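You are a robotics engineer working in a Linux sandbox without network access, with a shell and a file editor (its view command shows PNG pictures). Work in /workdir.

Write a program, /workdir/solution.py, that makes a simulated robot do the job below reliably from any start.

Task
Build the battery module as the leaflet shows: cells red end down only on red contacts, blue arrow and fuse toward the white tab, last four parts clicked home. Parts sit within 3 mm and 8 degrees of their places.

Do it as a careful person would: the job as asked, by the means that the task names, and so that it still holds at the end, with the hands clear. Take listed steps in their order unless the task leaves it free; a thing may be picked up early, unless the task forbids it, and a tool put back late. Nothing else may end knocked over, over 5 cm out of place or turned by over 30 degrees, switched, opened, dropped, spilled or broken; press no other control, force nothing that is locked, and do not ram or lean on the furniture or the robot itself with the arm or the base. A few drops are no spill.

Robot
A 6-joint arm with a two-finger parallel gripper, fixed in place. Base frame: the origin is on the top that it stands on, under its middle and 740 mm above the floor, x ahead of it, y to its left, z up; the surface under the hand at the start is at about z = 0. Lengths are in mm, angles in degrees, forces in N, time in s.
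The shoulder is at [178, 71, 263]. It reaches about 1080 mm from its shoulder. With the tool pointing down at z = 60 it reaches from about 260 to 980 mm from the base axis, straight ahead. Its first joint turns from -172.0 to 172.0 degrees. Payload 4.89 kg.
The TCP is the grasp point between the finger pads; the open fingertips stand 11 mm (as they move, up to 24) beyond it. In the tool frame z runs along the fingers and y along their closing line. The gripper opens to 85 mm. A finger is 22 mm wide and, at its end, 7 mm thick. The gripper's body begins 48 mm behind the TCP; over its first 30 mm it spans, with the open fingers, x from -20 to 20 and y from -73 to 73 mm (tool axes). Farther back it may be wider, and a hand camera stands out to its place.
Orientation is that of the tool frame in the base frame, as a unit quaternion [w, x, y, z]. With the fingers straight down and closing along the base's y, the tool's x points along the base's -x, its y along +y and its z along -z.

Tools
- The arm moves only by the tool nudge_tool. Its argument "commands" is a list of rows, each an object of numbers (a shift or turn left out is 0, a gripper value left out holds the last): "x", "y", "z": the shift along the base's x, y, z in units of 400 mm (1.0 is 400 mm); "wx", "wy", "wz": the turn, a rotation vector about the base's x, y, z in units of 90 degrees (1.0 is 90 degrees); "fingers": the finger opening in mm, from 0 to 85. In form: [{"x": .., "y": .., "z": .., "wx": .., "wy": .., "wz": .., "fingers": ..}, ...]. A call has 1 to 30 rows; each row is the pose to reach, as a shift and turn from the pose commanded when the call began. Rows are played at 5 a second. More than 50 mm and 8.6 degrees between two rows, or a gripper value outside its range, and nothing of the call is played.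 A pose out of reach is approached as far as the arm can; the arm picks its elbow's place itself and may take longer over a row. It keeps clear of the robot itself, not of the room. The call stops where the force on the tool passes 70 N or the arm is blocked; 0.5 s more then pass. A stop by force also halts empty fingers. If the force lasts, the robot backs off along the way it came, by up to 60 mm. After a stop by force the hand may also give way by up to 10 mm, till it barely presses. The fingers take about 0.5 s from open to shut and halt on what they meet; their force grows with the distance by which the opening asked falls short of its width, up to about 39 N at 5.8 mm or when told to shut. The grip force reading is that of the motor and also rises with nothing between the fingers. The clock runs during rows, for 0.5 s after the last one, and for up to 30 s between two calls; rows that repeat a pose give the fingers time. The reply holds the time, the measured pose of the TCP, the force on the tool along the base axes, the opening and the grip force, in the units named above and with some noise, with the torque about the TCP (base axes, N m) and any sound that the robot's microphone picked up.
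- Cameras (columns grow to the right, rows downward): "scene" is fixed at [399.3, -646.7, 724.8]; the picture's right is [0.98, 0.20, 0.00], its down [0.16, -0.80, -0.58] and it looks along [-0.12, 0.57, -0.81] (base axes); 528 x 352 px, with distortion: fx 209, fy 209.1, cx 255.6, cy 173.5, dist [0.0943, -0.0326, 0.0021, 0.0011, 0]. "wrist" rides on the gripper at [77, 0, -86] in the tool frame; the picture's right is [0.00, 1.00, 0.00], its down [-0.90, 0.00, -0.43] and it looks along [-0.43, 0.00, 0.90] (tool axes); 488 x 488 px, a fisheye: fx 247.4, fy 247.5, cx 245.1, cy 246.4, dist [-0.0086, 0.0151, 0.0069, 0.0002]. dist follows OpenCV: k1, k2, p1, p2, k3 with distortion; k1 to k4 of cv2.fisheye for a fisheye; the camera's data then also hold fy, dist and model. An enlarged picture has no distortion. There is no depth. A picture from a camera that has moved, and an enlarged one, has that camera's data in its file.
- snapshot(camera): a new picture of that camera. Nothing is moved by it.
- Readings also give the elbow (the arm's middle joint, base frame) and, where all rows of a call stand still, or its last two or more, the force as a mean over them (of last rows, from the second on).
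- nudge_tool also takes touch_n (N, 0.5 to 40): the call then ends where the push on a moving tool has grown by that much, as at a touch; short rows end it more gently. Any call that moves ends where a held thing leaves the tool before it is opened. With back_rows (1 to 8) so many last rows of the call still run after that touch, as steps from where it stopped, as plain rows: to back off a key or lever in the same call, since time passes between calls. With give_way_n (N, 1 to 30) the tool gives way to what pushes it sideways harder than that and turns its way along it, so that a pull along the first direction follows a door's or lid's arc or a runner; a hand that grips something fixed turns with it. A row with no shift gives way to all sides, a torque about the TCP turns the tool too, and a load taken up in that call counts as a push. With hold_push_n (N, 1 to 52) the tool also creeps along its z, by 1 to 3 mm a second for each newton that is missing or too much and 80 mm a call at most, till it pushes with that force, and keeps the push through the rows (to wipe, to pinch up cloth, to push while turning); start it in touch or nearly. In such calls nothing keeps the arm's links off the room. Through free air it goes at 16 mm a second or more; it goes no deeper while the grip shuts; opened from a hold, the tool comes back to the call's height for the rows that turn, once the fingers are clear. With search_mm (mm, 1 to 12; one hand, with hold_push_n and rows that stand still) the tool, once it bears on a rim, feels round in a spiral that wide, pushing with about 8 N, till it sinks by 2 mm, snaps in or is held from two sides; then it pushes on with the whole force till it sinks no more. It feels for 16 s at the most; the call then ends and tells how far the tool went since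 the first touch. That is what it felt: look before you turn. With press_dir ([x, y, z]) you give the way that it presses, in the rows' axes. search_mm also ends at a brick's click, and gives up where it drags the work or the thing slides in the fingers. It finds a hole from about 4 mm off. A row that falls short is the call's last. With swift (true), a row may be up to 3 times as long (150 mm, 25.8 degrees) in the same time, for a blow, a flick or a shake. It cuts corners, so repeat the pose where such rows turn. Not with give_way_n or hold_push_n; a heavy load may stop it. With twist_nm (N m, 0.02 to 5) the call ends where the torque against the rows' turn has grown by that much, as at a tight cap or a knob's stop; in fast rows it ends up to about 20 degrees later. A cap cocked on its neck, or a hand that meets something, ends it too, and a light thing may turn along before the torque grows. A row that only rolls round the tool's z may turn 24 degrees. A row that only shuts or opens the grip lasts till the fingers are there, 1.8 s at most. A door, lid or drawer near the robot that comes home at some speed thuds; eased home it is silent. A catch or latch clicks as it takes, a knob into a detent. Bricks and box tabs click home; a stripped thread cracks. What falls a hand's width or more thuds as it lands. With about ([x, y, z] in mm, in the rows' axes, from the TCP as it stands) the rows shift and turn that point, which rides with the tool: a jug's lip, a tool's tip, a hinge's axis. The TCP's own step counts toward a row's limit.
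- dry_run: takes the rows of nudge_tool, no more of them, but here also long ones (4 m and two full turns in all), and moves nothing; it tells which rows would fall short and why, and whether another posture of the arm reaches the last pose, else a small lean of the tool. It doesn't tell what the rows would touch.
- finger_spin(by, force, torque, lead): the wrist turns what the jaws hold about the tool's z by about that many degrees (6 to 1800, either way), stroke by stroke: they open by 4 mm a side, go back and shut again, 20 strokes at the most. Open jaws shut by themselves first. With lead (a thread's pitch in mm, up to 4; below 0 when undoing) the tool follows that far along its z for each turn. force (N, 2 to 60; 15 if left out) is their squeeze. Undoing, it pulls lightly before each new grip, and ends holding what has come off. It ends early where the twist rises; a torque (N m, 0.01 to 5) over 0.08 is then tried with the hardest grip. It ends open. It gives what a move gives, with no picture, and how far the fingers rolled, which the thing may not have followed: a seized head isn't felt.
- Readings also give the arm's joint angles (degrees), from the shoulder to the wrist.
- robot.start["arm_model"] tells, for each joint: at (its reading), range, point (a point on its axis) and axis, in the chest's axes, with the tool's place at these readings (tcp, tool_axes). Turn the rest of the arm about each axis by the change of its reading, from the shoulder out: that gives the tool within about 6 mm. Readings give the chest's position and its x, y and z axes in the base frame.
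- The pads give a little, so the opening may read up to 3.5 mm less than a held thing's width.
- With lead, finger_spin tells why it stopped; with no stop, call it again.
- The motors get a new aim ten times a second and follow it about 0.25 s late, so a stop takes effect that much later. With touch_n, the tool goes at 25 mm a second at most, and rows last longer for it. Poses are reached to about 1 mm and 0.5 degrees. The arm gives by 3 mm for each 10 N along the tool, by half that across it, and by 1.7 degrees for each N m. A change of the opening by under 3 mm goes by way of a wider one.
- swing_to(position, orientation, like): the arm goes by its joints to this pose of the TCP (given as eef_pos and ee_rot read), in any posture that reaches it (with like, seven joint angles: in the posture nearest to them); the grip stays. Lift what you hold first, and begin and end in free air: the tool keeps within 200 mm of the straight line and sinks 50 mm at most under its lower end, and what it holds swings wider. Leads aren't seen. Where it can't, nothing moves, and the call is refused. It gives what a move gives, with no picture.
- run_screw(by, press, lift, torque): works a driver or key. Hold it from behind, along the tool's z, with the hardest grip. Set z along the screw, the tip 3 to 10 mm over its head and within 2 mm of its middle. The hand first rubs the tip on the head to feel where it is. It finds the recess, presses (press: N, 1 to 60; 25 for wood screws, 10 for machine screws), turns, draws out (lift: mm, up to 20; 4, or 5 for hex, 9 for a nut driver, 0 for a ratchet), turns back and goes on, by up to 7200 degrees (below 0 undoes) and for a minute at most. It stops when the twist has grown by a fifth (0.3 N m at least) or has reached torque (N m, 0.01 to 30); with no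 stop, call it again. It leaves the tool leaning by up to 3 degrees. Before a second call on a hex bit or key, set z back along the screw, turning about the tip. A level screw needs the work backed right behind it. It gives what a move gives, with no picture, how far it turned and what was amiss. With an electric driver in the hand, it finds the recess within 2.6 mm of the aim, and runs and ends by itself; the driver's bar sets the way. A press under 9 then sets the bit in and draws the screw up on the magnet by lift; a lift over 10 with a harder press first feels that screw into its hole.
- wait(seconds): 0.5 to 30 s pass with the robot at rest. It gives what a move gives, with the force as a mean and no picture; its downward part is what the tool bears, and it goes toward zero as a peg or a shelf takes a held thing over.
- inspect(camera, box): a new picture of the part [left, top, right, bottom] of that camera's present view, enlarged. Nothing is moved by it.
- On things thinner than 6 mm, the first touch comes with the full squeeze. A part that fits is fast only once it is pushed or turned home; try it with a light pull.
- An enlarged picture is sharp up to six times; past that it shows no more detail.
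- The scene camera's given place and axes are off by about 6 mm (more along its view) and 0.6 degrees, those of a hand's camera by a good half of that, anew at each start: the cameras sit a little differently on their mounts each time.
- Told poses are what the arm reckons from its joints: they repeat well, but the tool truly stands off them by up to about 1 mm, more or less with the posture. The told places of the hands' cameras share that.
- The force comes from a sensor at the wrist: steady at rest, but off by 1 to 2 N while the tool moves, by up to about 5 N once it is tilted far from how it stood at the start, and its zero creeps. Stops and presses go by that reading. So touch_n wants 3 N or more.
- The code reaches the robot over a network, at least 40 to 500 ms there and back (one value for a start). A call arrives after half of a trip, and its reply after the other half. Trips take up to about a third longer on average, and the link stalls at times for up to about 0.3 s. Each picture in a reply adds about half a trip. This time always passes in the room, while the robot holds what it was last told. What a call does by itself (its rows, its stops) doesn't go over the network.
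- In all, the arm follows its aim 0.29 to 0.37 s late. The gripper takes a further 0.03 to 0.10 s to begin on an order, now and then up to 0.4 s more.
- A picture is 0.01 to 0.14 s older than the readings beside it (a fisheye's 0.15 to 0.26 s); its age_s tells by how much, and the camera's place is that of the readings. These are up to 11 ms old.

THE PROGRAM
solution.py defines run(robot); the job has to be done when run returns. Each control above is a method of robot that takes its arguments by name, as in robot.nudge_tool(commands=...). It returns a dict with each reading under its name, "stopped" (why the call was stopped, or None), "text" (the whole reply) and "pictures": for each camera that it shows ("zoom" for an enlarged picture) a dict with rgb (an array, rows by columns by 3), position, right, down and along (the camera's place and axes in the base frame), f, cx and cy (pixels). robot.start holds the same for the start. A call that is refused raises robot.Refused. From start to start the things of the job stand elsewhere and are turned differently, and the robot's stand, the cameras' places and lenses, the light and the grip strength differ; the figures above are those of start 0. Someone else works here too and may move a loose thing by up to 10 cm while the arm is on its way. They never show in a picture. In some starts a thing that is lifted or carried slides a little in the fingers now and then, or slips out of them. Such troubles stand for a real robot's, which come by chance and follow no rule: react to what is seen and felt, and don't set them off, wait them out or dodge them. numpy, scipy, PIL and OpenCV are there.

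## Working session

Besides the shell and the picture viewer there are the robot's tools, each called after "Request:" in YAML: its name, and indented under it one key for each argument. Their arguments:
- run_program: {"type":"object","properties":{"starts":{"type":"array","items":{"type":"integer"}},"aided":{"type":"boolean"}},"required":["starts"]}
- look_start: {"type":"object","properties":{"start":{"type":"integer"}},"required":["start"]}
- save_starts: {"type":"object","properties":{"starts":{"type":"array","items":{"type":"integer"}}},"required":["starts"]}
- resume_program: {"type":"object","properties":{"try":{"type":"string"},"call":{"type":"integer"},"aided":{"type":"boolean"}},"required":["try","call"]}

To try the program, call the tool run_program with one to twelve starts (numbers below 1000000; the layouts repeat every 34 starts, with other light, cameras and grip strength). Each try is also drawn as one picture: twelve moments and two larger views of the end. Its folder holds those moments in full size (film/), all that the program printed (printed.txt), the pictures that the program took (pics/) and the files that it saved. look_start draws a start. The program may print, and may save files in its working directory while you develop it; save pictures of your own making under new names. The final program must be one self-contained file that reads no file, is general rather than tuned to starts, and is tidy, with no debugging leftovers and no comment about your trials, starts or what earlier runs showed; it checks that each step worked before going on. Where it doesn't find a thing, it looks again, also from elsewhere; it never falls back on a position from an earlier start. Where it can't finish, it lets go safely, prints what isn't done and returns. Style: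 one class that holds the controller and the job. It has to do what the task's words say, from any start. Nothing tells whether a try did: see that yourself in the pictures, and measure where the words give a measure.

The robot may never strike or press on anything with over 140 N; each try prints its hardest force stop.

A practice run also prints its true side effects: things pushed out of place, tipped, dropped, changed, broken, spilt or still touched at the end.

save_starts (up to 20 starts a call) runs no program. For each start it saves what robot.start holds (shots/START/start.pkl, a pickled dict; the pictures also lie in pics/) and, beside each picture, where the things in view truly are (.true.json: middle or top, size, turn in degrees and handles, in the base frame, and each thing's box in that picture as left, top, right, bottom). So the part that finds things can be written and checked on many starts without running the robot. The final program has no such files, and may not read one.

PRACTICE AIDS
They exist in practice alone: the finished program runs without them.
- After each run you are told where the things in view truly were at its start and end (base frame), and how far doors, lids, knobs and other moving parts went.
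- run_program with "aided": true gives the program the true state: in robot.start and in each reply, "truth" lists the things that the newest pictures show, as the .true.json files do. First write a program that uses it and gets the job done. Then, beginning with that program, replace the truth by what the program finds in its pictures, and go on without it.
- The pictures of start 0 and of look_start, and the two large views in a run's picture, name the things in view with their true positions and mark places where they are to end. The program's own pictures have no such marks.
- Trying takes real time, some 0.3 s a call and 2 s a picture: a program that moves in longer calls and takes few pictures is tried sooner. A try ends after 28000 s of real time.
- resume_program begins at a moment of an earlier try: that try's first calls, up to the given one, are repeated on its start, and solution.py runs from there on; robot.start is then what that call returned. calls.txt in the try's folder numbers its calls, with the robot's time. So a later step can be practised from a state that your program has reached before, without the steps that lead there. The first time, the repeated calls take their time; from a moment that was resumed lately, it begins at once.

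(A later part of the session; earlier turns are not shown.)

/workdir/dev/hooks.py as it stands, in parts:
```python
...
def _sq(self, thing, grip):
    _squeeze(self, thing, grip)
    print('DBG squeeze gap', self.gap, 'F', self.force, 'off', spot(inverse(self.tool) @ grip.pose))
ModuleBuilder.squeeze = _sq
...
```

Request:
run_program:
  starts: [103,105,107,108,113,116,118,119,123,124,129,132]
  aided: true

```text
start 103: the program ran to its end; ended at 891 s after 627 calls; force stops 0; side effects: none; picture: runs/016_start103/film.png
truly, at the start (base frame, mm): green battery cell middle [389.0, -804.0, 33.0], turned -119.0 degrees; green battery cell middle [358.0, -662.0, 33.0], turned 171.0 degrees; green battery cell middle [282.0, -746.0, 33.0], turned 31.0 degrees; green battery cell middle [388.0, -585.0, 33.0], turned -27.0 degrees; green battery cell middle [573.0, -695.0, 39.0], turned 163.0 degrees; green battery cell middle [539.0, -656.0, 39.0], turned -174.0 degrees; green battery cell middle [543.0, -570.0, 13.0], turned 135.0 degrees; bus plate middle [337.0, -332.0, 27.0], turned -77.0 degrees; spacer sleeve middle [-12.0, -263.0, 13.0], turned 44.0 degrees; guard board middle [433.0, -444.0, 10.0], turned 57.0 degrees; retainer cap middle [159.0, -555.0, 9.0], turned -173.0 degrees; orange fuse middle [215.0, -289.0, 5.0], turned 10.0 degrees; module case middle [225.0, -688.0, 68.0], turned -56.0 degrees; module lid middle [18.0, -406.0, 7.0], turned -142.0 degrees; contact base middle [278.0, -500.0, 22.0], turned 135.0 degrees
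truly, at the end (base frame, mm): module case middle [276.0, -503.0, 92.0], turned -46.0 degrees; module lid middle [276.0, -503.0, 161.0], turned -75.0 degrees; contact base middle [278.0, -500.0, 22.0], turned 135.0 degrees; board rest middle [134.0, -431.0, 5.0], turned 135.0 degrees; fuse block middle [106.0, -311.0, 9.0], turned 135.0 degrees; module leaflet middle [36.0, -750.0, 133.0], turned 134.0 degrees; cell rack middle [517.0, -674.0, 9.0], turned 131.0 degrees
Trouble: the cell has left the fingers. @ 68.0
Trouble: the cell does not sit in its place. @ 98.9
Trouble: the cell is not where it was seen. @ 146.3
Trouble: the bus plate is not where it was seen. @ 535.1
The module is built. @ 887.6

start 105: the program ran to its end; ended at 901 s after 561 calls; force stops 0; side effects: none; picture: runs/016_start105/film.png
truly, at the start (base frame, mm): green battery cell middle [1012.0, -262.0, 33.0], turned 37.0 degrees; green battery cell middle [870.0, -256.0, 39.0], turned 146.0 degrees; green battery cell middle [818.0, -259.0, 39.0], turned 169.0 degrees; green battery cell middle [712.0, -360.0, 13.0], turned -100.0 degrees; green battery cell middle [893.0, -47.0, 33.0], turned 110.0 degrees; green battery cell middle [842.0, -202.0, 39.0], turned -122.0 degrees; green battery cell middle [790.0, -204.0, 39.0], turned -99.0 degrees; bus plate middle [504.0, -423.0, 27.0], turned 3.0 degrees; spacer sleeve middle [498.0, -156.0, 13.0], turned 166.0 degrees; guard board middle [584.0, -4.0, 10.0], turned 107.0 degrees; retainer cap middle [578.0, -131.0, 9.0], turned 29.0 degrees; orange fuse middle [385.0, -149.0, 5.0], turned -134.0 degrees; module case middle [807.0, -370.0, 68.0], turned -123.0 degrees; module lid middle [315.0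, -401.0, 7.0], turned -80.0 degrees; fuse block middle [345.0, -245.0, 9.0], turned 180.0 degrees; board rest middle [450.0, -310.0, 5.0], turned 180.0 degrees
truly, at the end (base frame, mm): green battery cell middle [624.0, -273.0, 48.0], turned 82.0 degrees; green battery cell middle [601.0, -233.0, 48.0], turned -133.0 degrees; green battery cell middle [600.0, -288.0, 48.0], turned 124.0 degrees; green battery cell middle [691.0, -83.0, 33.0], turned -32.0 degrees; green battery cell middle [577.0, -274.0, 48.0], turned 146.0 degrees; green battery cell middle [623.0, -247.0, 48.0], turned -108.0 degrees; green battery cell middle [577.0, -247.0, 48.0], turned -115.0 degrees; bus plate middle [504.0, -423.0, 27.0], turned 3.0 degrees; spacer sleeve middle [498.0, -156.0, 13.0], turned 166.0 degrees; guard board middle [584.0, -4.0, 10.0], turned 107.0 degrees; retainer cap middle [578.0, -131.0, 9.0], turned 29.0 degrees; orange fuse middle [385.0, -149.0, 5.0], turned -134.0 degrees; module case middle [807.0, -370.0, 68.0], turned -123.0 degrees; module lid middle [315.0, -401.0, 7.0], turned -80.0 degrees; cell rack middle [843.0, -230.0, 9.0], turned -177.0 degrees
Trouble: the cell has left the fingers. @ 183.5
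Trouble: the cell has left the fingers. @ 396.8
Trouble: no cell is to be seen. @ 609.1
Trouble: no cell is to be seen. @ 653.1
Trouble: no cell is to be seen. @ 699.7
Trouble: no cell is to be seen. @ 750.8
Trouble: no cell is to be seen. @ 797.7
Trouble: no cell is to be seen. @ 849.5
Trouble: no cell is to be seen. @ 893.7
Given up, as too many tries have failed.  Not done: cell, bus plate, sleeve, board, cap, fuse, case, lid. @ 893.7

start 107: the program ran to its end; ended at 923 s after 522 calls; force stops 0; side effects: none; picture: runs/016_start107/film.png
truly, at the start (base frame, mm): green battery cell middle [910.0, -297.0, 13.0], turned -98.0 degrees; green battery cell middle [823.0, -377.0, 13.0], turned 2.0 degrees; green battery cell middle [742.0, -313.0, 39.0], turned 164.0 degrees; green battery cell middle [590.0, -297.0, 33.0], turned -115.0 degrees; green battery cell middle [807.0, -87.0, 33.0], turned -161.0 degrees; green battery cell middle [770.0, -258.0, 39.0], turned -127.0 degrees; green battery cell middle [718.0, -256.0, 39.0], turned -104.0 degrees; bus plate middle [401.0, -153.0, 27.0], turned 115.0 degrees; spacer sleeve middle [87.0, -413.0, 13.0], turned -103.0 degrees; guard board middle [459.0, -493.0, 10.0], turned 7.0 degrees; retainer cap middle [103.0, -361.0, 9.0], turned -64.0 degrees; orange fuse middle [279.0, -128.0, 5.0], turned 50.0 degrees; module case middle [721.0, -451.0, 68.0], turned -25.0 degrees; module lid middle [243.0, -402.0, 7.0], turned -173.0 degrees; board rest middle [350.0, -360.0, 5.0], turned 180.0 degrees; contact base middle [500.0, -306.0, 22.0], turned 180.0 degrees
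truly, at the end (base frame, mm): module case middle [500.0, -310.0, 92.0], turned -37.0 degrees; module lid middle [500.0, -310.0, 161.0], turned -105.0 degrees; contact base middle [500.0, -306.0, 22.0], turned -180.0 degrees; board rest middle [350.0, -360.0, 5.0], turned 180.0 degrees; fuse block middle [245.0, -295.0, 9.0], turned 180.0 degrees; cell rack middle [769.0, -286.0, 9.0], turned 178.0 degrees; module leaflet middle [481.0, -675.0, 133.0], turned -177.0 degrees
Trouble: the cell has left the fingers. @ 385.2
The module is built. @ 918.4

start 108: the program ran to its end; ended at 1370 s after 721 calls; force stops 0; side effects: none; picture: runs/016_start108/film.png
truly, at the start (base frame, mm): green battery cell middle [899.0, -280.0, 33.0], turned -92.0 degrees; green battery cell middle [852.0, -195.0, 39.0], turned 133.0 degrees; green battery cell middle [801.0, -186.0, 39.0], turned 156.0 degrees; green battery cell middle [727.0, -334.0, 33.0], turned -171.0 degrees; green battery cell middle [888.0, -144.0, 39.0], turned -158.0 degrees; green battery cell middle [837.0, -135.0, 39.0], turned -135.0 degrees; green battery cell middle [785.0, -126.0, 39.0], turned -112.0 degrees; bus plate middle [495.0, -82.0, 27.0], turned -52.0 degrees; spacer sleeve middle [313.0, -156.0, 13.0], turned 84.0 degrees; guard board middle [366.0, -431.0, 10.0], turned -165.0 degrees; retainer cap middle [284.0, -408.0, 9.0], turned -178.0 degrees; orange fuse middle [468.0, -242.0, 10.0], turned 2.0 degrees; module case middle [524.0, -404.0, 68.0], turned 0.0 degrees; module lid middle [195.0, -459.0, 7.0], turned -9.0 degrees
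truly, at the end (base frame, mm): green battery cell middle [574.0, -274.0, 48.0], turned -26.0 degrees; green battery cell middle [550.0, -233.0, 48.0], turned 103.0 degrees; green battery cell middle [550.0, -287.0, 48.0], turned 141.0 degrees; green battery cell middle [527.0, -246.0, 48.0], turned -170.0 degrees; green battery cell middle [526.0, -274.0, 48.0], turned 122.0 degrees; green battery cell middle [730.0, -320.0, 33.0], turned -6.0 degrees; green battery cell middle [574.0, -246.0, 48.0], turned -168.0 degrees; bus plate middle [495.0, -82.0, 27.0], turned -52.0 degrees; spacer sleeve middle [313.0, -156.0, 13.0], turned 84.0 degrees; guard board middle [366.0, -431.0, 10.0], turned -165.0 degrees; retainer cap middle [284.0, -408.0, 9.0], turned -178.0 degrees; orange fuse middle [468.0, -242.0, 10.0], turned 2.0 degrees; module case middle [524.0, -404.0, 68.0], turned 0.0 degrees; module lid middle [195.0, -459.0, 7.0], turned -9.0 degrees; cell rack middle [832.0, -163.0, 9.0], turned 170.0 degrees
Trouble: the cell has left the fingers. @ 144.6
Trouble: the cell does not sit in its place. @ 172.6
Trouble: the cell has left the fingers. @ 282.1
Trouble: the cell has left the fingers. @ 337.3
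Trouble: the cell has left the fingers. @ 532.6
Trouble: the cell has left the fingers. @ 677.0
Trouble: the cell has left the fingers. @ 877.6
Trouble: no cell is to be seen. @ 1020.7
Trouble: no cell is to be seen. @ 1068.8
Trouble: no cell is to be seen. @ 1121.3
Trouble: no cell is to be seen. @ 1179.5
Trouble: no cell is to be seen. @ 1242.4
Trouble: no cell is to be seen. @ 1301.8
Trouble: no cell is to be seen. @ 1359.7
Given up, as too many tries have failed.  Not done: cell, bus plate, sleeve, board, cap, fuse, case, lid. @ 1359.7

start 113: the program ran to its end; ended at 784 s after 530 calls; force stops 0; side effects: none; picture: runs/016_start113/film.png
truly, at the start (base frame, mm): green battery cell middle [851.0, -292.0, 33.0], turned -119.0 degrees; green battery cell middle [826.0, -203.0, 39.0], turned 143.0 degrees; green battery cell middle [774.0, -203.0, 39.0], turned 166.0 degrees; green battery cell middle [533.0, -332.0, 33.0], turned -74.0 degrees; green battery cell middle [813.0, -19.0, 33.0], turned 121.0 degrees; green battery cell middle [800.0, -147.0, 39.0], turned -125.0 degrees; green battery cell middle [706.0, -278.0, 33.0], turned -106.0 degrees; bus plate middle [417.0, -92.0, 27.0], turned -37.0 degrees; spacer sleeve middle [406.0, -394.0, 13.0], turned -69.0 degrees; guard board middle [608.0, -29.0, 10.0], turned -152.0 degrees; retainer cap middle [482.0, -403.0, 9.0], turned 93.0 degrees; orange fuse middle [315.0, -131.0, 5.0], turned 102.0 degrees; module case middle [749.0, -377.0, 68.0], turned 86.0 degrees; module lid middle [180.0, -168.0, 7.0], turned -8.0 degrees; board rest middle [400.0, -260.0, 5.0], turned 180.0 degrees; contact base middle [550.0, -206.0, 22.0], turned 180.0 degrees
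truly, at the end (base frame, mm): green battery cell middle [574.0, -223.0, 48.0], turned -4.0 degrees; green battery cell middle [527.0, -224.0, 48.0], turned 50.0 degrees; green battery cell middle [574.0, -197.0, 48.0], turned 121.0 degrees; green battery cell middle [527.0, -197.0, 48.0], turned -75.0 degrees; green battery cell middle [991.0, -324.0, 13.0], turned -8.0 degrees; green battery cell middle [550.0, -183.0, 48.0], turned 35.0 degrees; green battery cell middle [551.0, -237.0, 48.0], turned -90.0 degrees; bus plate middle [417.0, -92.0, 27.0], turned -37.0 degrees; spacer sleeve middle [406.0, -394.0, 13.0], turned -69.0 degrees; guard board middle [608.0, -29.0, 10.0], turned -152.0 degrees; retainer cap middle [482.0, -403.0, 9.0], turned 93.0 degrees; orange fuse middle [315.0, -131.0, 5.0], turned 102.0 degrees; module case middle [749.0, -377.0, 68.0], turned 86.0 degrees; module lid middle [180.0, -168.0, 7.0], turned -8.0 degrees; cell rack middle [800.0, -175.0, 9.0], turned 180.0 degrees; module leaflet middle [595.0, -548.0, 133.0], turned -177.0 degrees
Trouble: the cell could not be gripped as it is needed. @ 493.2
Trouble: the cell could not be gripped as it is needed. @ 593.9
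Trouble: the cell could not be gripped as it is needed. @ 686.3
Trouble: the cell has left the fingers. @ 716.3
Trouble: there is no clear way. @ 737.6
Trouble: there is no clear way. @ 759.8
Trouble: there is no clear way. @ 780.4
Given up, as too many tries have failed.  Not done: cell, bus plate, sleeve, board, cap, fuse, case, lid. @ 780.4

start 116: the program ran to its end; ended at 768 s after 552 calls; force stops 0; side effects: none; picture: runs/016_start116/film.png
truly, at the start (base frame, mm): green battery cell middle [798.0, -241.0, 33.0], turned 157.0 degrees; green battery cell middle [676.0, -303.0, 39.0], turned 143.0 degrees; green battery cell middle [644.0, -382.0, 33.0], turned -24.0 degrees; green battery cell middle [523.0, -323.0, 33.0], turned 153.0 degrees; green battery cell middle [702.0, -247.0, 39.0], turned -148.0 degrees; green battery cell middle [554.0, -99.0, 33.0], turned -22.0 degrees; green battery cell middle [493.0, -139.0, 33.0], turned 95.0 degrees; bus plate middle [351.0, -137.0, 27.0], turned 28.0 degrees; spacer sleeve middle [234.0, -246.0, 13.0], turned 37.0 degrees; guard board middle [248.0, -359.0, 16.0], turned 34.0 degrees; retainer cap middle [48.0, -517.0, 9.0], turned -51.0 degrees; orange fuse middle [55.0, -241.0, 5.0], turned 158.0 degrees; module case middle [541.0, -413.0, 68.0], turned -158.0 degrees; module lid middle [48.0, -392.0, 7.0], turned -168.0 degrees; board rest middle [206.0, -375.0, 5.0], turned 177.0 degrees; module leaflet middle [486.0, -606.0, 133.0], turned 173.0 degrees
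truly, at the end (base frame, mm): green battery cell middle [377.0, -298.0, 48.0], turned 147.0 degrees; green battery cell middle [401.0, -338.0, 48.0], turned -177.0 degrees; green battery cell middle [424.0, -324.0, 48.0], turned 132.0 degrees; green battery cell middle [377.0, -324.0, 48.0], turned 58.0 degrees; bus plate middle [400.0, -312.0, 100.0], turned -179.0 degrees; spacer sleeve middle [400.0, -313.0, 98.0], turned 67.0 degrees; guard board middle [400.0, -313.0, 121.0], turned -179.0 degrees; retainer cap middle [400.0, -312.0, 123.0], turned 72.0 degrees; orange fuse middle [55.0, -241.0, 5.0], turned 158.0 degrees; module case middle [624.0, -443.0, 68.0], turned -154.0 degrees; module lid middle [48.0, -392.0, 7.0], turned -168.0 degrees; fuse block middle [145.0, -295.0, 9.0], turned 180.0 degrees; board rest middle [205.0, -374.0, 5.0], turned 178.0 degrees; contact base middle [400.0, -307.0, 22.0], turned -180.0 degrees
Trouble: the cell has left the fingers. @ 82.4
Trouble: the cell does not sit in its place. @ 107.5
Trouble: the cell is not where it was seen. @ 163.4
Trouble: the cell has left the fingers. @ 267.9
Trouble: the cell is not where it was seen. @ 364.4
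Trouble: there is no clear way. @ 656.5
Trouble: there is no clear way. @ 674.2
Trouble: there is no clear way. @ 695.4
Trouble: there is no clear way. @ 712.4
Trouble: there is no clear way. @ 729.7
Trouble: there is no clear way. @ 747.6
Trouble: there is no clear way. @ 764.3
Given up, as too many tries have failed.  Not done: fuse, case, lid. @ 764.3

start 118: the program ran to its end; ended at 798 s after 564 calls; force stops 0; side effects: none; picture: runs/016_start118/film.png
truly, at the start (base frame, mm): green battery cell middle [184.0, -360.0, 33.0], turned -28.0 degrees; green battery cell middle [364.0, -284.0, 39.0], turned -33.0 degrees; green battery cell middle [416.0, -280.0, 39.0], turned -10.0 degrees; green battery cell middle [632.0, -153.0, 33.0], turned -87.0 degrees; green battery cell middle [342.0, -342.0, 39.0], turned 36.0 degrees; green battery cell middle [429.0, -509.0, 33.0], turned -164.0 degrees; green battery cell middle [407.0, -412.0, 33.0], turned -114.0 degrees; bus plate middle [762.0, -385.0, 27.0], turned 42.0 degrees; spacer sleeve middle [871.0, -119.0, 13.0], turned -89.0 degrees; guard board middle [973.0, -286.0, 10.0], turned -93.0 degrees; retainer cap middle [859.0, -381.0, 9.0], turned 51.0 degrees; orange fuse middle [835.0, -255.0, 7.0], turned -156.0 degrees; module case middle [425.0, -149.0, 68.0], turned 85.0 degrees; module lid middle [769.0, -141.0, 7.0], turned -179.0 degrees; cell rack middle [392.0, -310.0, 9.0], turned 4.0 degrees
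truly, at the end (base frame, mm): green battery cell middle [601.0, -317.0, 48.0], turned 46.0 degrees; green battery cell middle [601.0, -263.0, 48.0], turned 65.0 degrees; green battery cell middle [624.0, -304.0, 48.0], turned -105.0 degrees; green battery cell middle [624.0, -276.0, 48.0], turned -124.0 degrees; green battery cell middle [577.0, -276.0, 48.0], turned 115.0 degrees; green battery cell middle [577.0, -303.0, 48.0], turned -124.0 degrees; bus plate middle [602.0, -288.0, 100.0], turned 0.0 degrees; spacer sleeve middle [602.0, -289.0, 98.0], turned -120.0 degrees; guard board middle [602.0, -288.0, 121.0], turned 1.0 degrees; retainer cap middle [602.0, -288.0, 123.0], turned -39.0 degrees; orange fuse middle [835.0, -255.0, 7.0], turned -156.0 degrees; module case middle [425.0, -149.0, 68.0], turned 85.0 degrees; module lid middle [769.0, -141.0, 7.0], turned -179.0 degrees; fuse block middle [872.0, -254.0, 9.0], turned -13.0 degrees; board rest middle [750.0, -240.0, 5.0], turned 0.0 degrees; contact base middle [601.0, -294.0, 22.0], turned 0.0 degrees
Trouble: the cell has left the fingers. @ 199.2
Trouble: the cell has left the fingers. @ 237.8
Trouble: there is no clear way. @ 685.4
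Trouble: there is no clear way. @ 704.8
Trouble: there is no clear way. @ 721.0
Trouble: there is no clear way. @ 736.6
Trouble: there is no clear way. @ 753.7
Trouble: there is no clear way. @ 773.7
Trouble: there is no clear way. @ 794.5
Given up, as too many tries have failed.  Not done: fuse, case, lid. @ 794.5

start 119: the program ran to its end; ended at 1172 s after 770 calls; force stops 0; side effects: none; picture: runs/016_start119/film.png
truly, at the start (base frame, mm): green battery cell middle [969.0, -346.0, 33.0], turned 103.0 degrees; green battery cell middle [843.0, -228.0, 39.0], turned 147.0 degrees; green battery cell middle [791.0, -232.0, 39.0], turned 170.0 degrees; green battery cell middle [555.0, -394.0, 33.0], turned -143.0 degrees; green battery cell middle [866.0, -171.0, 39.0], turned -144.0 degrees; green battery cell middle [814.0, -174.0, 39.0], turned -121.0 degrees; green battery cell middle [740.0, -75.0, 33.0], turned 82.0 degrees; bus plate middle [578.0, -92.0, 27.0], turned -29.0 degrees; spacer sleeve middle [589.0, -457.0, 13.0], turned -90.0 degrees; guard board middle [354.0, -55.0, 10.0], turned 110.0 degrees; retainer cap middle [479.0, -125.0, 9.0], turned 165.0 degrees; orange fuse middle [368.0, -145.0, 5.0], turned -123.0 degrees; module case middle [757.0, -382.0, 68.0], turned 155.0 degrees; module lid middle [182.0, -315.0, 7.0], turned 129.0 degrees; board rest middle [400.0, -310.0, 5.0], turned 180.0 degrees; contact base middle [550.0, -256.0, 22.0], turned 180.0 degrees
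truly, at the end (base frame, mm): module case middle [550.0, -260.0, 92.0], turned 154.0 degrees; module lid middle [550.0, -260.0, 161.0], turned 90.0 degrees; contact base middle [550.0, -257.0, 22.0], turned -180.0 degrees; board rest middle [400.0, -310.0, 5.0], turned 180.0 degrees; fuse block middle [295.0, -245.0, 9.0], turned 180.0 degrees; cell rack middle [815.0, -202.0, 9.0], turned -176.0 degrees; module leaflet middle [559.0, -614.0, 133.0], turned 176.0 degrees
Trouble: the cell has left the fingers. @ 120.3
Trouble: the cell has left the fingers. @ 280.0
Trouble: the cell has left the fingers. @ 468.5
Trouble: the cell does not sit in its place. @ 493.4
Trouble: the cell has left the fingers. @ 612.3
Trouble: the cell has left the fingers. @ 660.3
Trouble: no fuse is to be seen. @ 890.5
Trouble: there is no clear way. @ 958.6
Trouble: the fuse has left the fingers. @ 965.2
The module is built. @ 1168.6

start 123: the program ran to its end; ended at 780 s after 510 calls; force stops 0; side effects: none; picture: runs/016_start123/film.png
truly, at the start (base frame, mm): green battery cell middle [900.0, -195.0, 33.0], turned -72.0 degrees; green battery cell middle [720.0, -191.0, 39.0], turned 163.0 degrees; green battery cell middle [671.0, -208.0, 39.0], turned -174.0 degrees; green battery cell middle [498.0, -482.0, 33.0], turned -153.0 degrees; green battery cell middle [726.0, -129.0, 39.0], turned -128.0 degrees; green battery cell middle [652.0, -88.0, 13.0], turned -153.0 degrees; green battery cell middle [593.0, -165.0, 39.0], turned -105.0 degrees; bus plate middle [443.0, -135.0, 27.0], turned 139.0 degrees; spacer sleeve middle [82.0, -397.0, 13.0], turned 177.0 degrees; guard board middle [406.0, -454.0, 10.0], turned -169.0 degrees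; retainer cap middle [374.0, -230.0, 9.0], turned 114.0 degrees; orange fuse middle [225.0, -278.0, 7.0], turned 3.0 degrees; module case middle [750.0, -468.0, 68.0], turned -80.0 degrees; module lid middle [223.0, -528.0, 7.0], turned -146.0 degrees
truly, at the end (base frame, mm): green battery cell middle [477.0, -324.0, 48.0], turned 71.0 degrees; green battery cell middle [477.0, -297.0, 48.0], turned -143.0 degrees; green battery cell middle [501.0, -284.0, 48.0], turned -176.0 degrees; green battery cell middle [499.0, -338.0, 48.0], turned -118.0 degrees; bus plate middle [500.0, -312.0, 100.0], turned 179.0 degrees; spacer sleeve middle [500.0, -311.0, 98.0], turned -124.0 degrees; guard board middle [500.0, -312.0, 121.0], turned 179.0 degrees; retainer cap middle [500.0, -312.0, 123.0], turned -157.0 degrees; orange fuse middle [225.0, -278.0, 7.0], turned 3.0 degrees; module case middle [750.0, -468.0, 68.0], turned -80.0 degrees; module lid middle [223.0, -528.0, 7.0], turned -146.0 degrees; fuse block middle [264.0, -271.0, 9.0], turned -160.0 degrees; board rest middle [350.0, -360.0, 5.0], turned 180.0 degrees; contact base middle [500.0, -307.0, 22.0], turned 179.0 degrees
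Trouble: there is no clear way. @ 422.1
Trouble: there is no clear way. @ 656.7
Trouble: there is no clear way. @ 679.0
Trouble: there is no clear way. @ 697.5
Trouble: there is no clear way. @ 716.6
Trouble: there is no clear way. @ 735.8
Trouble: there is no clear way. @ 755.2
Trouble: there is no clear way. @ 775.2
Given up, as too many tries have failed.  Not done: fuse, case, lid. @ 775.2

start 124: the program ran to its end; ended at 953 s after 588 calls; force stops 0; side effects: none; picture: runs/016_start124/film.png
truly, at the start (base frame, mm): green battery cell middle [514.0, 23.0, 33.0], turned 159.0 degrees; green battery cell middle [404.0, -15.0, 13.0], turned -44.0 degrees; green battery cell middle [393.0, -99.0, 39.0], turned -62.0 degrees; green battery cell middle [439.0, -274.0, 33.0], turned -62.0 degrees; green battery cell middle [323.0, -233.0, 33.0], turned -169.0 degrees; green battery cell middle [334.0, -117.0, 39.0], turned 7.0 degrees; green battery cell middle [403.0, -342.0, 33.0], turned -63.0 degrees; bus plate middle [556.0, -458.0, 27.0], turned 114.0 degrees; spacer sleeve middle [637.0, -560.0, 13.0], turned -158.0 degrees; guard board middle [713.0, -417.0, 15.0], turned -122.0 degrees; retainer cap middle [767.0, -194.0, 9.0], turned 2.0 degrees; orange fuse middle [812.0, -407.0, 5.0], turned -155.0 degrees; module case middle [666.0, -116.0, 68.0], turned 116.0 degrees; module lid middle [975.0, -423.0, 7.0], turned 61.0 degrees; contact base middle [570.0, -278.0, 22.0], turned -45.0 degrees; cell rack middle [355.0, -98.0, 9.0], turned -48.0 degrees
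truly, at the end (base frame, mm): guard board middle [573.0, -276.0, 121.0], turned -45.0 degrees; retainer cap middle [572.0, -276.0, 123.0], turned -59.0 degrees; orange fuse middle [555.0, -293.0, 133.0], turned 134.0 degrees; module case middle [572.0, -276.0, 92.0], turned 99.0 degrees; module lid middle [975.0, -423.0, 7.0], turned 61.0 degrees; fuse block middle [826.0, -439.0, 9.0], turned -67.0 degrees; board rest middle [714.0, -345.0, 5.0], turned -46.0 degrees; module leaflet middle [856.0, -56.0, 133.0], turned -42.0 degrees; contact base middle [570.0, -279.0, 22.0], turned -45.0 degrees
Trouble: the cell has left the fingers. @ 181.4
Trouble: the case is not where it was seen. @ 730.1
Trouble: there is no clear way. @ 832.3
Trouble: there is no clear way. @ 851.2
Trouble: there is no clear way. @ 869.9
Trouble: there is no clear way. @ 889.0
Trouble: there is no clear way. @ 909.3
Trouble: there is no clear way. @ 928.6
Trouble: there is no clear way. @ 948.3
Given up, as too many tries have failed.  Not done: lid. @ 948.3

start 129: the program ran to its end; ended at 973 s after 597 calls; force stops 0; side effects: none; picture: runs/016_start129/film.png
truly, at the start (base frame, mm): green battery cell middle [763.0, -390.0, 33.0], turned 7.0 degrees; green battery cell middle [702.0, -401.0, 33.0], turned 108.0 degrees; green battery cell middle [557.0, -447.0, 33.0], turned 164.0 degrees; green battery cell middle [454.0, -448.0, 33.0], turned 94.0 degrees; green battery cell middle [682.0, -59.0, 33.0], turned 55.0 degrees; green battery cell middle [621.0, -73.0, 33.0], turned -171.0 degrees; green battery cell middle [512.0, -268.0, 13.0], turned 90.0 degrees; bus plate middle [258.0, -217.0, 27.0], turned -177.0 degrees; spacer sleeve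 middle [288.0, -77.0, 13.0], turned 161.0 degrees; guard board middle [385.0, -140.0, 10.0], turned -30.0 degrees; retainer cap middle [157.0, -161.0, 9.0], turned 163.0 degrees; orange fuse middle [171.0, -219.0, 5.0], turned -106.0 degrees; module case middle [537.0, -155.0, 68.0], turned 86.0 degrees; module lid middle [113.0, -460.0, 7.0], turned -59.0 degrees; module leaflet middle [320.0, -665.0, 133.0], turned -180.0 degrees; board rest middle [250.0, -360.0, 5.0], turned 180.0 degrees
truly, at the end (base frame, mm): module case middle [400.0, -310.0, 92.0], turned 54.0 degrees; module lid middle [400.0, -310.0, 161.0], turned 60.0 degrees; contact base middle [400.0, -306.0, 22.0], turned 180.0 degrees; board rest middle [250.0, -360.0, 5.0], turned 180.0 degrees; fuse block middle [145.0, -295.0, 9.0], turned 180.0 degrees; cell rack middle [650.0, -275.0, 9.0], turned -180.0 degrees; module leaflet middle [320.0, -665.0, 133.0], turned -180.0 degrees
Trouble: the fingers missed the bus plate. @ 504.1
The module is built. @ 968.7

start 132: the program ran to its end; ended at 776 s after 553 calls; force stops 0; side effects: none; picture: runs/016_start132/film.png
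truly, at the start (base frame, mm): green battery cell middle [994.0, -278.0, 33.0], turned 10.0 degrees; green battery cell middle [876.0, -303.0, 39.0], turned 143.0 degrees; green battery cell middle [763.0, -454.0, 33.0], turned -178.0 degrees; green battery cell middle [702.0, -202.0, 33.0], turned -44.0 degrees; green battery cell middle [902.0, -247.0, 39.0], turned -148.0 degrees; green battery cell middle [850.0, -247.0, 39.0], turned -125.0 degrees; green battery cell middle [789.0, -185.0, 13.0], turned 2.0 degrees; bus plate middle [564.0, -166.0, 27.0], turned 25.0 degrees; spacer sleeve middle [443.0, -485.0, 13.0], turned -176.0 degrees; guard board middle [621.0, -449.0, 10.0], turned -120.0 degrees; retainer cap middle [303.0, -167.0, 9.0], turned 17.0 degrees; orange fuse middle [262.0, -402.0, 5.0], turned -31.0 degrees; module case middle [961.0, -404.0, 68.0], turned -60.0 degrees; module lid middle [320.0, -607.0, 7.0], turned 128.0 degrees; fuse block middle [345.0, -295.0, 9.0], turned 180.0 degrees; contact base middle [600.0, -306.0, 22.0], turned 180.0 degrees
truly, at the end (base frame, mm): module case middle [600.0, -310.0, 92.0], turned -72.0 degrees; module lid middle [600.0, -310.0, 161.0], turned 90.0 degrees; contact base middle [601.0, -307.0, 22.0], turned 180.0 degrees; board rest middle [450.0, -360.0, 5.0], turned 180.0 degrees; module leaflet middle [670.0, -634.0, 133.0], turned -179.0 degrees; cell rack middle [850.0, -275.0, 9.0], turned 180.0 degrees; fuse block middle [345.0, -295.0, 9.0], turned 180.0 degrees
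The module is built. @ 772.9
```

```bash
cd /workdir; for s in 103 105 107 108 113 116 118 119 124; do echo "== $s"; grep -B3 "left the fingers" runs/016_start$s/log.txt | grep -v "^--\|Trouble" | sed 's/DBG //; s/  */ /g; s/stopped in row/row/; s/the held thing left the tool.*/LEFT/' | cut -c1-120 | paste - - - | sed 's/squeeze gap/sq/; s/F \[[^]]*\] off \[[^]]*\]//; s/| true[^\t]*//' | cut -c1-250; done
```

```text
== 103
2 t57 locate cell 0.94 [ 387.3 -586.2 32.4] tilt 0.0 [0.94, 0.55] 	sq 26.0 	reply 68.0 [ 267.3 -477.5 119. ] [-0.8 0.6 0.2] 0.0 ['row 9: LEFT
== 105
grip cell lean 0 room 3.0 suits True open 40	18 t175 locate cell 0.93 [691.7 -82.9 32.4] tilt 180.0 [0.93, 0.71] 	sq 25.9 
34 t386 locate cell 0.95 [781.9 9. 32.4] tilt 180.0 [0.95, 0.75] 	sq 25.9 	reply 396.8 [ 714.3 -127.8 172.3] [1. 0.9 0.2] 0.0 ['row 8: LEFT
== 107
sq 26.1 	31 t367 in hand cell 0.88 [ 558.5 -130.2 77. ] tilt 0.1 [-0.6 -0.3 0.3] [-0.1 -0.1 -0. ] 	squeeze gap 26.1 F [-2. -0.6 3. ] off [-0.4 0.1 0.1]
== 108
sq 26.0 	heard: thud 0 nudge_tool	reply 144.6 [ 573. -247.5 130.3] [ 0. 0.3 -0.7] 0.0 ['heard: thud', 'row 15: LEFT
20 t266 in hand cell 0.96 [ 730.8 -321.2 70.5] tilt 90.0 [-0.1 1.2 0.7] [-0. 0. 0.] 	sq 26.0 	reply 282.1 [ 740.8 -311.3 90.1] [-0.4 -3. 0.5] 0.0 ['row 10: LEFT
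23 t322 in hand cell 0.90 [641.9 -50.3 57. ] tilt 89.4 [-0.3 -1. 1.4] [-0. 0.7 0.4] 	sq 26.0 	reply 337.3 [650. -40.8 90.5] [ 0.1 -1.8 -0.4] 0.0 ['row 11: LEFT
38 t522 locate cell 0.93 [ 730.4 -320.1 32.4] tilt 180.0 [0.93, 0.65] 	sq 26.0 	reply 532.6 [ 730.3 -320.1 94.6] [ 0.1 -0.8 -0.7] 0.0 ['row 5: LEFT
45 t665 locate cell 0.91 [640.4 -79.8 32.4] tilt 180.0 [0.91, 0.66] 	sq 26.0 	reply 677.0 [ 616.5 -140.2 245.7] [ 0.7 -0.9 -0.4] 0.0 ['row 8: LEFT
57 t861 in hand cell 0.97 [672.3 9. 71.2] tilt 89.7 [-0.5 0.9 0.7] [ 0. -0. -0.1] 	sq 26.0 	reply 877.6 [678.2 15.9 91. ] [-0.6 -2.3 0.7] 0.0 ['row 12: LEFT
== 113
grip cell lean 0 room 2.57 suits False open 40	68 t706 locate cell 0.94 [ 640.1 -328.4 32.4] tilt 0.0 [0.94, 0.45] 	sq 25.7 
== 116
sq 26.0 	heard: thud 0 nudge_tool	reply 82.4 [ 410.5 -323.8 231.8] [-0.1 0. 0.9] 0.0 ['heard: thud', 'row 12: LEFT
sq 26.0 	heard: thud 0 nudge_tool	reply 267.9 [ 399.4 -284.7 175.5] [ 0.5 -0.7 0.5] 0.0 ['heard: thud', 'row 13: LEFT
== 118
15 t184 locate cell 0.90 [ 365.4 -284.3 38.4] tilt 0.0 [0.51, 0.9] 	sq 25.8 	16 t197 in hand cell 0.92 [ 568.9 -471.5 76.4] tilt 0.4 [-0.9 0.5 0.7] [ 0.2 -0.1 0. ] | true-est [-0.9 0.5 0.6] tilt 0 
18 t224 locate cell 0.93 [ 580.3 -475.2 32.4] tilt 0.0 [0.93, 0.46] 	sq 25.5 	reply 237.8 [ 510. -410.3 108.5] [ 0. -0.2 -0.8] 0.0 ['row 15: LEFT
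== 119
10 t109 locate cell 0.96 [739. -76. 32.4] tilt 0.0 [0.96, 0.54] 	sq 26.0 	reply 120.3 [ 667.5 -166.4 155.9] [-0.2 -0.4 0.7] 0.0 ['row 9: LEFT
25 t265 in hand cell 0.90 [ 669.3 -110.6 76.8] tilt 0.4 [-0.7 -0.7 0.8] [ 0.2 -0.3 0. ] 	sq 25.5 	reply 280.0 [ 685.3 -110.4 91.1] [1. 0.7 1.3] 0.0 ['row 14: LEFT
41 t457 locate cell 0.92 [727.5 -19. 32.4] tilt 180.0 [0.92, 0.63] 	sq 25.5 	reply 468.5 [ 612.7 -229. 168.4] [0. 0. 1.2] 0.0 ['row 10: LEFT
grip cell lean 15 room 3.0 suits False open 40	53 t598 locate cell 0.97 [ 967.8 -346.1 32.4] tilt 0.0 [0.97, 0.39] 	sq 26.0 
56 t647 in hand cell 0.95 [ 310. -412.1 57.6] tilt 89.2 [-0.3 0.5 0.5] [0. 0.6 0. ] 	sq 26.0 	reply 660.3 [ 322.9 -398.9 89.4] [0.5 1. 1.2] 0.0 ['row 9: LEFT
heard: thud 1 nudge_tool	reply 965.2 [ 551.3 -221.8 269.9] [-2.1 -0.2 0.3] 0.0 ['heard: thud', 'row 12: LEFT	
== 124
15 t166 in hand cell 0.93 [528. -61.6 57.1] tilt 89.8 [ 0.7 -0.7 0.7] [-0. 0.4 -0.3] 	sq 25.5 	reply 181.4 [527.8 -55.1 88.4] [1.4 1.9 0.7] 0.0 ['row 17: LEFT
```

```bash
cd /workdir; ls dev; wc -l dev/p*.py dev/hooks.py; cat dev/build.sh; cat dev/p1_geo.py dev/p2_shapes.py
```

```text
E0.npy
build.sh
cal.pkl
data.py
ed.py
env.py
hooks.py
lib0.py
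m.png
m2.png
mont.py
p1_geo.py
p2_shapes.py
p3_fit.py
p4_survey.py
p5_arm.py
p6_motion.py
p7_job.py
resume.py
sheet.py
sheet0.png
sheet1.png
sheet2.png
t_collect.py
t_det.py
t_dims.py
tri.py
x1.py
   90 dev/p1_geo.py
  131 dev/p2_shapes.py
  251 dev/p3_fit.py
  197 dev/p4_survey.py
  162 dev/p5_arm.py
  384 dev/p6_motion.py
  349 dev/p7_job.py
   68 dev/hooks.py
 1632 total
#!/bin/bash
cd /workdir
P="dev/p1_geo.py dev/p2_shapes.py dev/p3_fit.py dev/p4_survey.py dev/p5_arm.py dev/p6_motion.py dev/p7_job.py"
if [ "$1" = final ]; then cat $P | grep -v '#DBG$' > solution.py; else cat $P dev/hooks.py $1 > solution.py; fi
python3 -m py_compile solution.py && wc -l solution.py
"""Builds the battery module of the leaflet with one arm and its hand camera.

Lengths are in mm, angles in degrees.  A pose is a 4 x 4 matrix.  A part's own frame has its
origin under its middle, z up and x toward the white tab, as the part sits in the module.
"""
import itertools
from collections import Counter
from types import SimpleNamespace as Record

import cv2
import numpy as np
from scipy.optimize import least_squares
from scipy.spatial.transform import Rotation


# ---------------------------------------------------------------- poses

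def shift(x=0.0, y=0.0, z=0.0):
    pose = np.eye(4)
    pose[:3, 3] = x, y, z
    return pose


def turn(x=0.0, y=0.0, z=0.0):
    """The pose of a rotation vector."""
    pose = np.eye(4)
    pose[:3, :3] = cv2.Rodrigues(np.radians([x, y, z]))[0]
    return pose


def rotation_vector(pose):
    return Rotation.from_matrix(pose[:3, :3]).as_rotvec(degrees=True)


def inverse(pose):
    back = np.eye(4)
    back[:3, :3] = pose[:3, :3].T
    back[:3, 3] = -pose[:3, :3].T @ pose[:3, 3]
    return back


def carry(pose, points):
    return np.asarray(points, float) @ pose[:3, :3].T + pose[:3, 3]


def unit(vectors):
    return vectors / np.maximum(np.linalg.norm(vectors, axis=-1, keepdims=True), 1e-9)


def bearing(vector):
    return float(np.degrees(np.arctan2(vector[1], vector[0])))


def wrap(angle):
    return (angle + 180.0) % 360.0 - 180.0


def polar(radius, angle):
    return radius * np.array([np.cos(np.radians(angle)), np.sin(np.radians(angle))])


def standing(x, y, z=0.0, yaw=0.0):
    return shift(x, y, z) @ turn(z=yaw)


def hand(x, y, z, yaw, lean=0.0):
    """A tool pose whose camera faces along yaw; a lean above 0 lowers the camera's side."""
    return standing(x, y, z, yaw) @ turn(y=180.0 - lean)


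def spot(pose):
    return pose[:3, 3].copy()


def apart(a, b):
    """The distance between two poses, seen from above."""
    return float(np.linalg.norm(a[:2, 3] - b[:2, 3]))


def tilt(pose):
    return float(np.degrees(np.arccos(np.clip(pose[2, 2], -1.0, 1.0))))


def upright(pose):
    """The pose with its z set plumb by the least turn."""
    axis = unit(np.cross(pose[:3, 2], [0.0, 0.0, 1.0]))
    level = turn(*(axis * tilt(pose))) @ pose
    level[:3, 3] = pose[:3, 3]
    return level


# ---------------------------------------------------------------- the parts, as convex solids and flat marks

def circle(radius, z, at=(0, 0), corners=36):
    return np.array([[*(polar(radius, a) + at), z] for a in np.linspace(0, 360, corners, endpoint=False)])


def rectangle(x0, x1, y0, y1, z):
    return np.array([[x0, y0, z], [x1, y0, z], [x1, y1, z], [x0, y1, z]], float)


def prism(lower, top, drawn=True):
    upper = lower * [1, 1, 0] + [0, 0, top]
    sides = unit(np.roll(lower, -1, axis=0) - lower)[:, [1, 0, 2]] * [1, -1, 0]
    low, high = lower.min(axis=0), upper.max(axis=0)
    return Record(lower=lower, upper=upper, round=len(lower) > 4, drawn=drawn,
                  middle=(low + high) / 2, half=(high - low) / 2,
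                  normals=np.vstack([sides, [0, 0, 1], [0, 0, -1]]),
                  offsets=np.append(np.sum(sides * lower, axis=1), [top, -lower[0, 2]]))


def disc(radius, z0, z1, at=(0, 0), drawn=True):
    return prism(circle(radius, z0, at, 36 if radius > 6 else 12), z1, drawn)


def block(x0, x1, y0, y1, z0, z1, drawn=True):
    return prism(rectangle(x0, x1, y0, y1, z0), z1, drawn)


def shape_of(solids, marks=(), spacing=2.0, paint=(), period=0):
    """paint holds (colour, points); the shape looks the same after a turn by period, 0 if it is round."""
    return Record(solids=solids, marks=marks, spacing=spacing, paint=paint, period=period,
                  height=max(solid.upper[0, 2] for solid in solids))


def distance(solids, points):
    """From each point to the nearest of the solids; below 0 inside."""
    nearest = np.full(points.shape[:-1], np.inf)
    for solid in solids:
        off = np.abs(points - solid.middle)
        if solid.round:
            off = np.stack([np.hypot(off[..., 0], off[..., 1]), off[..., 2]], axis=-1) - solid.half[1:]
        else:
            off = off - solid.half
        nearest = np.minimum(nearest, np.linalg.norm(np.maximum(off, 0), axis=-1) + np.minimum(off.max(axis=-1), 0))
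    return nearest


CONTACT_Z, RIM_Z, PITCH, RACK_Z = 16.0, 24.0, 27.0, 6.0
POCKETS = [polar(PITCH, angle) for angle in range(0, 360, 60)] + [np.zeros(2)]

SHAPES = {
    "base": shape_of([disc(43, 8, CONTACT_Z, drawn=False)]
                     + [disc(4.7, CONTACT_Z, 35, polar(35.7, a), False) for a in range(30, 360, 60)]
                     + [disc(2.0, CONTACT_Z, 31, polar(15.6, a), False) for a in range(30, 360, 60)],
                     [circle(10.5, CONTACT_Z, at) for at in POCKETS]),
    "fixture": shape_of([block(-70, 70, -70, 70, 0, 8), block(-56, 56, -14, 14, 8, 24), block(-14, 14, -56, 56, 8, 24),
                         disc(43, 8, 36)]),
    "cell": shape_of([disc(13, 0.7, 51.3), disc(13, 51.3, 64.8)], [circle(4.5, 65.3, corners=18)],
                     paint=[("red", np.vstack([circle(13.2, 58), circle(9, 65)])), ("green", circle(13.2, 28))]),
    "bus plate": shape_of([disc(40, 8, 12), block(-4, 4, -7, 7, 12, 51.5)],
                          [np.array([[30.5, -7, 12.3], [39.5, 0, 12.3], [30.5, 7, 12.3]])]
                          + [carry(turn(z=a), rectangle(-20.2, 20.2, 18.4, 28.4, 12.3)) for a in (0, 120, 240)],
                          3.0, [("blue", circle(2, 12.3, (33.5, 0), 6))], 360),
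    "sleeve": shape_of([disc(16, 0, 26)], [circle(10.0, 26), circle(8.6, 24.6)]),
    "board": shape_of([disc(38.5, 0, 2.5), block(18.3, 31.7, -17, 17, 2.5, 16.3), block(-31.7, -18.7, -13.2, 13.2, 2.5, 20)],
                      [rectangle(-4.4, 4.4, -7.4, 7.4, 2.5), rectangle(23.6, 26.4, -13.3, 13.3, 16.3)],
                      2.5, [("dark", rectangle(20.5, 29.5, -12, 12, 16.4))], 360),
    "cap": shape_of([disc(12.35, 0.3, 17.9)],
                    paint=[("blue", np.vstack([circle(8, 18.1, corners=8), circle(12.7, 9, corners=8)]))]),
    "fuse": shape_of([block(-4.25, 4.25, -14.3, 14.3, 12, 32.8), block(-0.4, 0.4, -12.9, -5.1, 0, 12),
                      block(-0.4, 0.4, 5.1, 12.9, 0, 12)], spacing=1.2,
                     paint=[("orange", np.array(list(itertools.product((-4.6, 4.6), (-11, 0, 11), (16, 29)))))], period=180),
    "case": shape_of([disc(42.8, 0, 136)], [circle(41.4, 136)], 4.0),
    "lid": shape_of([disc(40.6, 0, 6, drawn=False), disc(43, 6, 14)],
                    [circle(38, 14), rectangle(-2.8, 2.8, -36, 36, 14)], 3.0, period=180),
    "rack": shape_of([block(-105, 105, -55, 55, 0, RACK_Z), block(-97, 97, -47, 47, RACK_Z, 18)]),
    "rest": shape_of([block(-24, -16, -30, 30, 0, 9), block(16, 24, -30, 30, 0, 9), block(-16, 16, -4, 4, 0, 9)]),
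    "fuse block": shape_of([block(-25, 25, -20, 20, 0, 4), block(-19, 19, -8, 8, 4, 18)]),
    "leaflet": shape_of([block(-195, -z / 2, -212, 212, z, z + 45) for z in range(0, 270, 45)]),
}


# ---------------------------------------------------------------- how parts rest and how they are gripped

UP, SIDE, DOWN = "up", "side", "down"
LYING = {"cell": (13.0, 32.5), "fuse": (4.5, 22.5), "sleeve": (16.0, 13.0), "cap": (12.5, 9.0)}


def resting(kind, rest):
    """The part's pose in a level frame on the table under it; on its side, its z lies along that frame's x."""
    if rest == SIDE:
        height, middle = LYING[kind]
        return shift(z=height) @ turn(y=90) @ shift(z=-middle)
    return np.eye(4) if rest == UP else shift(z=SHAPES[kind].height) @ turn(y=180)


def rest_of(pose):
    return UP if pose[2, 2] > 0.7 else DOWN if pose[2, 2] < -0.7 else SIDE


def footing(kind, pose):
    """The frame under a part in which it rests as in resting."""
    rest = rest_of(pose)
    if rest == SIDE:
        rolls = [pose @ turn(z=roll) for roll in np.arange(0, 360, SHAPES[kind].period or 1.0)]
        pose = min(rolls, key=lambda rolled: rolled[2, 0])
    return pose @ inverse(resting(kind, rest))


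def pinch(point, width, depth, floor, yaws, leans=(0, 15, 25, 35, 45), spares=(14, 7), charge=0.0):
    """Pads on both sides of point, their tips up to depth past it, but not below floor; leans go either way."""
    return Record(point=np.array(point, float), width=width, depth=depth, floor=floor, yaws=yaws, spares=spares, charge=charge,
                  leans=sorted({side * lean for lean in leans for side in (1, -1)}))


ALL_ROUND = range(0, 360, 15)
PINCHES = {
    ("cell", UP): [pinch((0, 0, 50), 26, 10, 0, ALL_ROUND), pinch((0, 0, 59), 26, 6, 0, ALL_ROUND, [0], charge=1)],
    ("cell", SIDE): [pinch((x, 0, 13), 26, 8, 1.5, (0, 180), charge=abs(x) / 50) for x in (0, -14, 14)],
    ("bus plate", UP): [pinch((0, 0, 40), 8, 14, 14, (90, 270)), pinch((0, 0, 40), 14, 14, 14, (0, 180), charge=0.5)],
    ("sleeve", UP): [pinch((0, 0, 16), 32, 10, 1.5, ALL_ROUND)],
    ("sleeve", SIDE): [pinch((0, 0, 16), 32, 8, 1.5, (0, 180))],
    ("board", UP): [pinch((25, 0, 12), 14, 5.5, 5, (90, 270), spares=(9,)), pinch((25, 0, 12), 33.4, 5.5, 5, (0, 180), charge=1)],
    ("cap", UP): [pinch((0, 0, 13), 25, 5, 1.5, ALL_ROUND)],
    ("cap", SIDE): [pinch((0, 0, 12.5), 25, 8, 1.5, (0, 180))],
    ("fuse", SIDE): [pinch((0, 0, 4.5), 29, 4, 1.2, (0, 180), (0, 15, 30, 38, 45))],
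    ("case", UP): [pinch((*polar(41.5, a), 124), 3, 10, 0, (a + 90, a - 90), spares=(14,)) for a in ALL_ROUND],
    ("lid", UP): [pinch((0, 0, 10), 5.6, 4, 5, (90, 270))],
}
PINCHES.update({(kind, DOWN): PINCHES[kind, UP] for kind in ("cell", "sleeve", "cap")})
```

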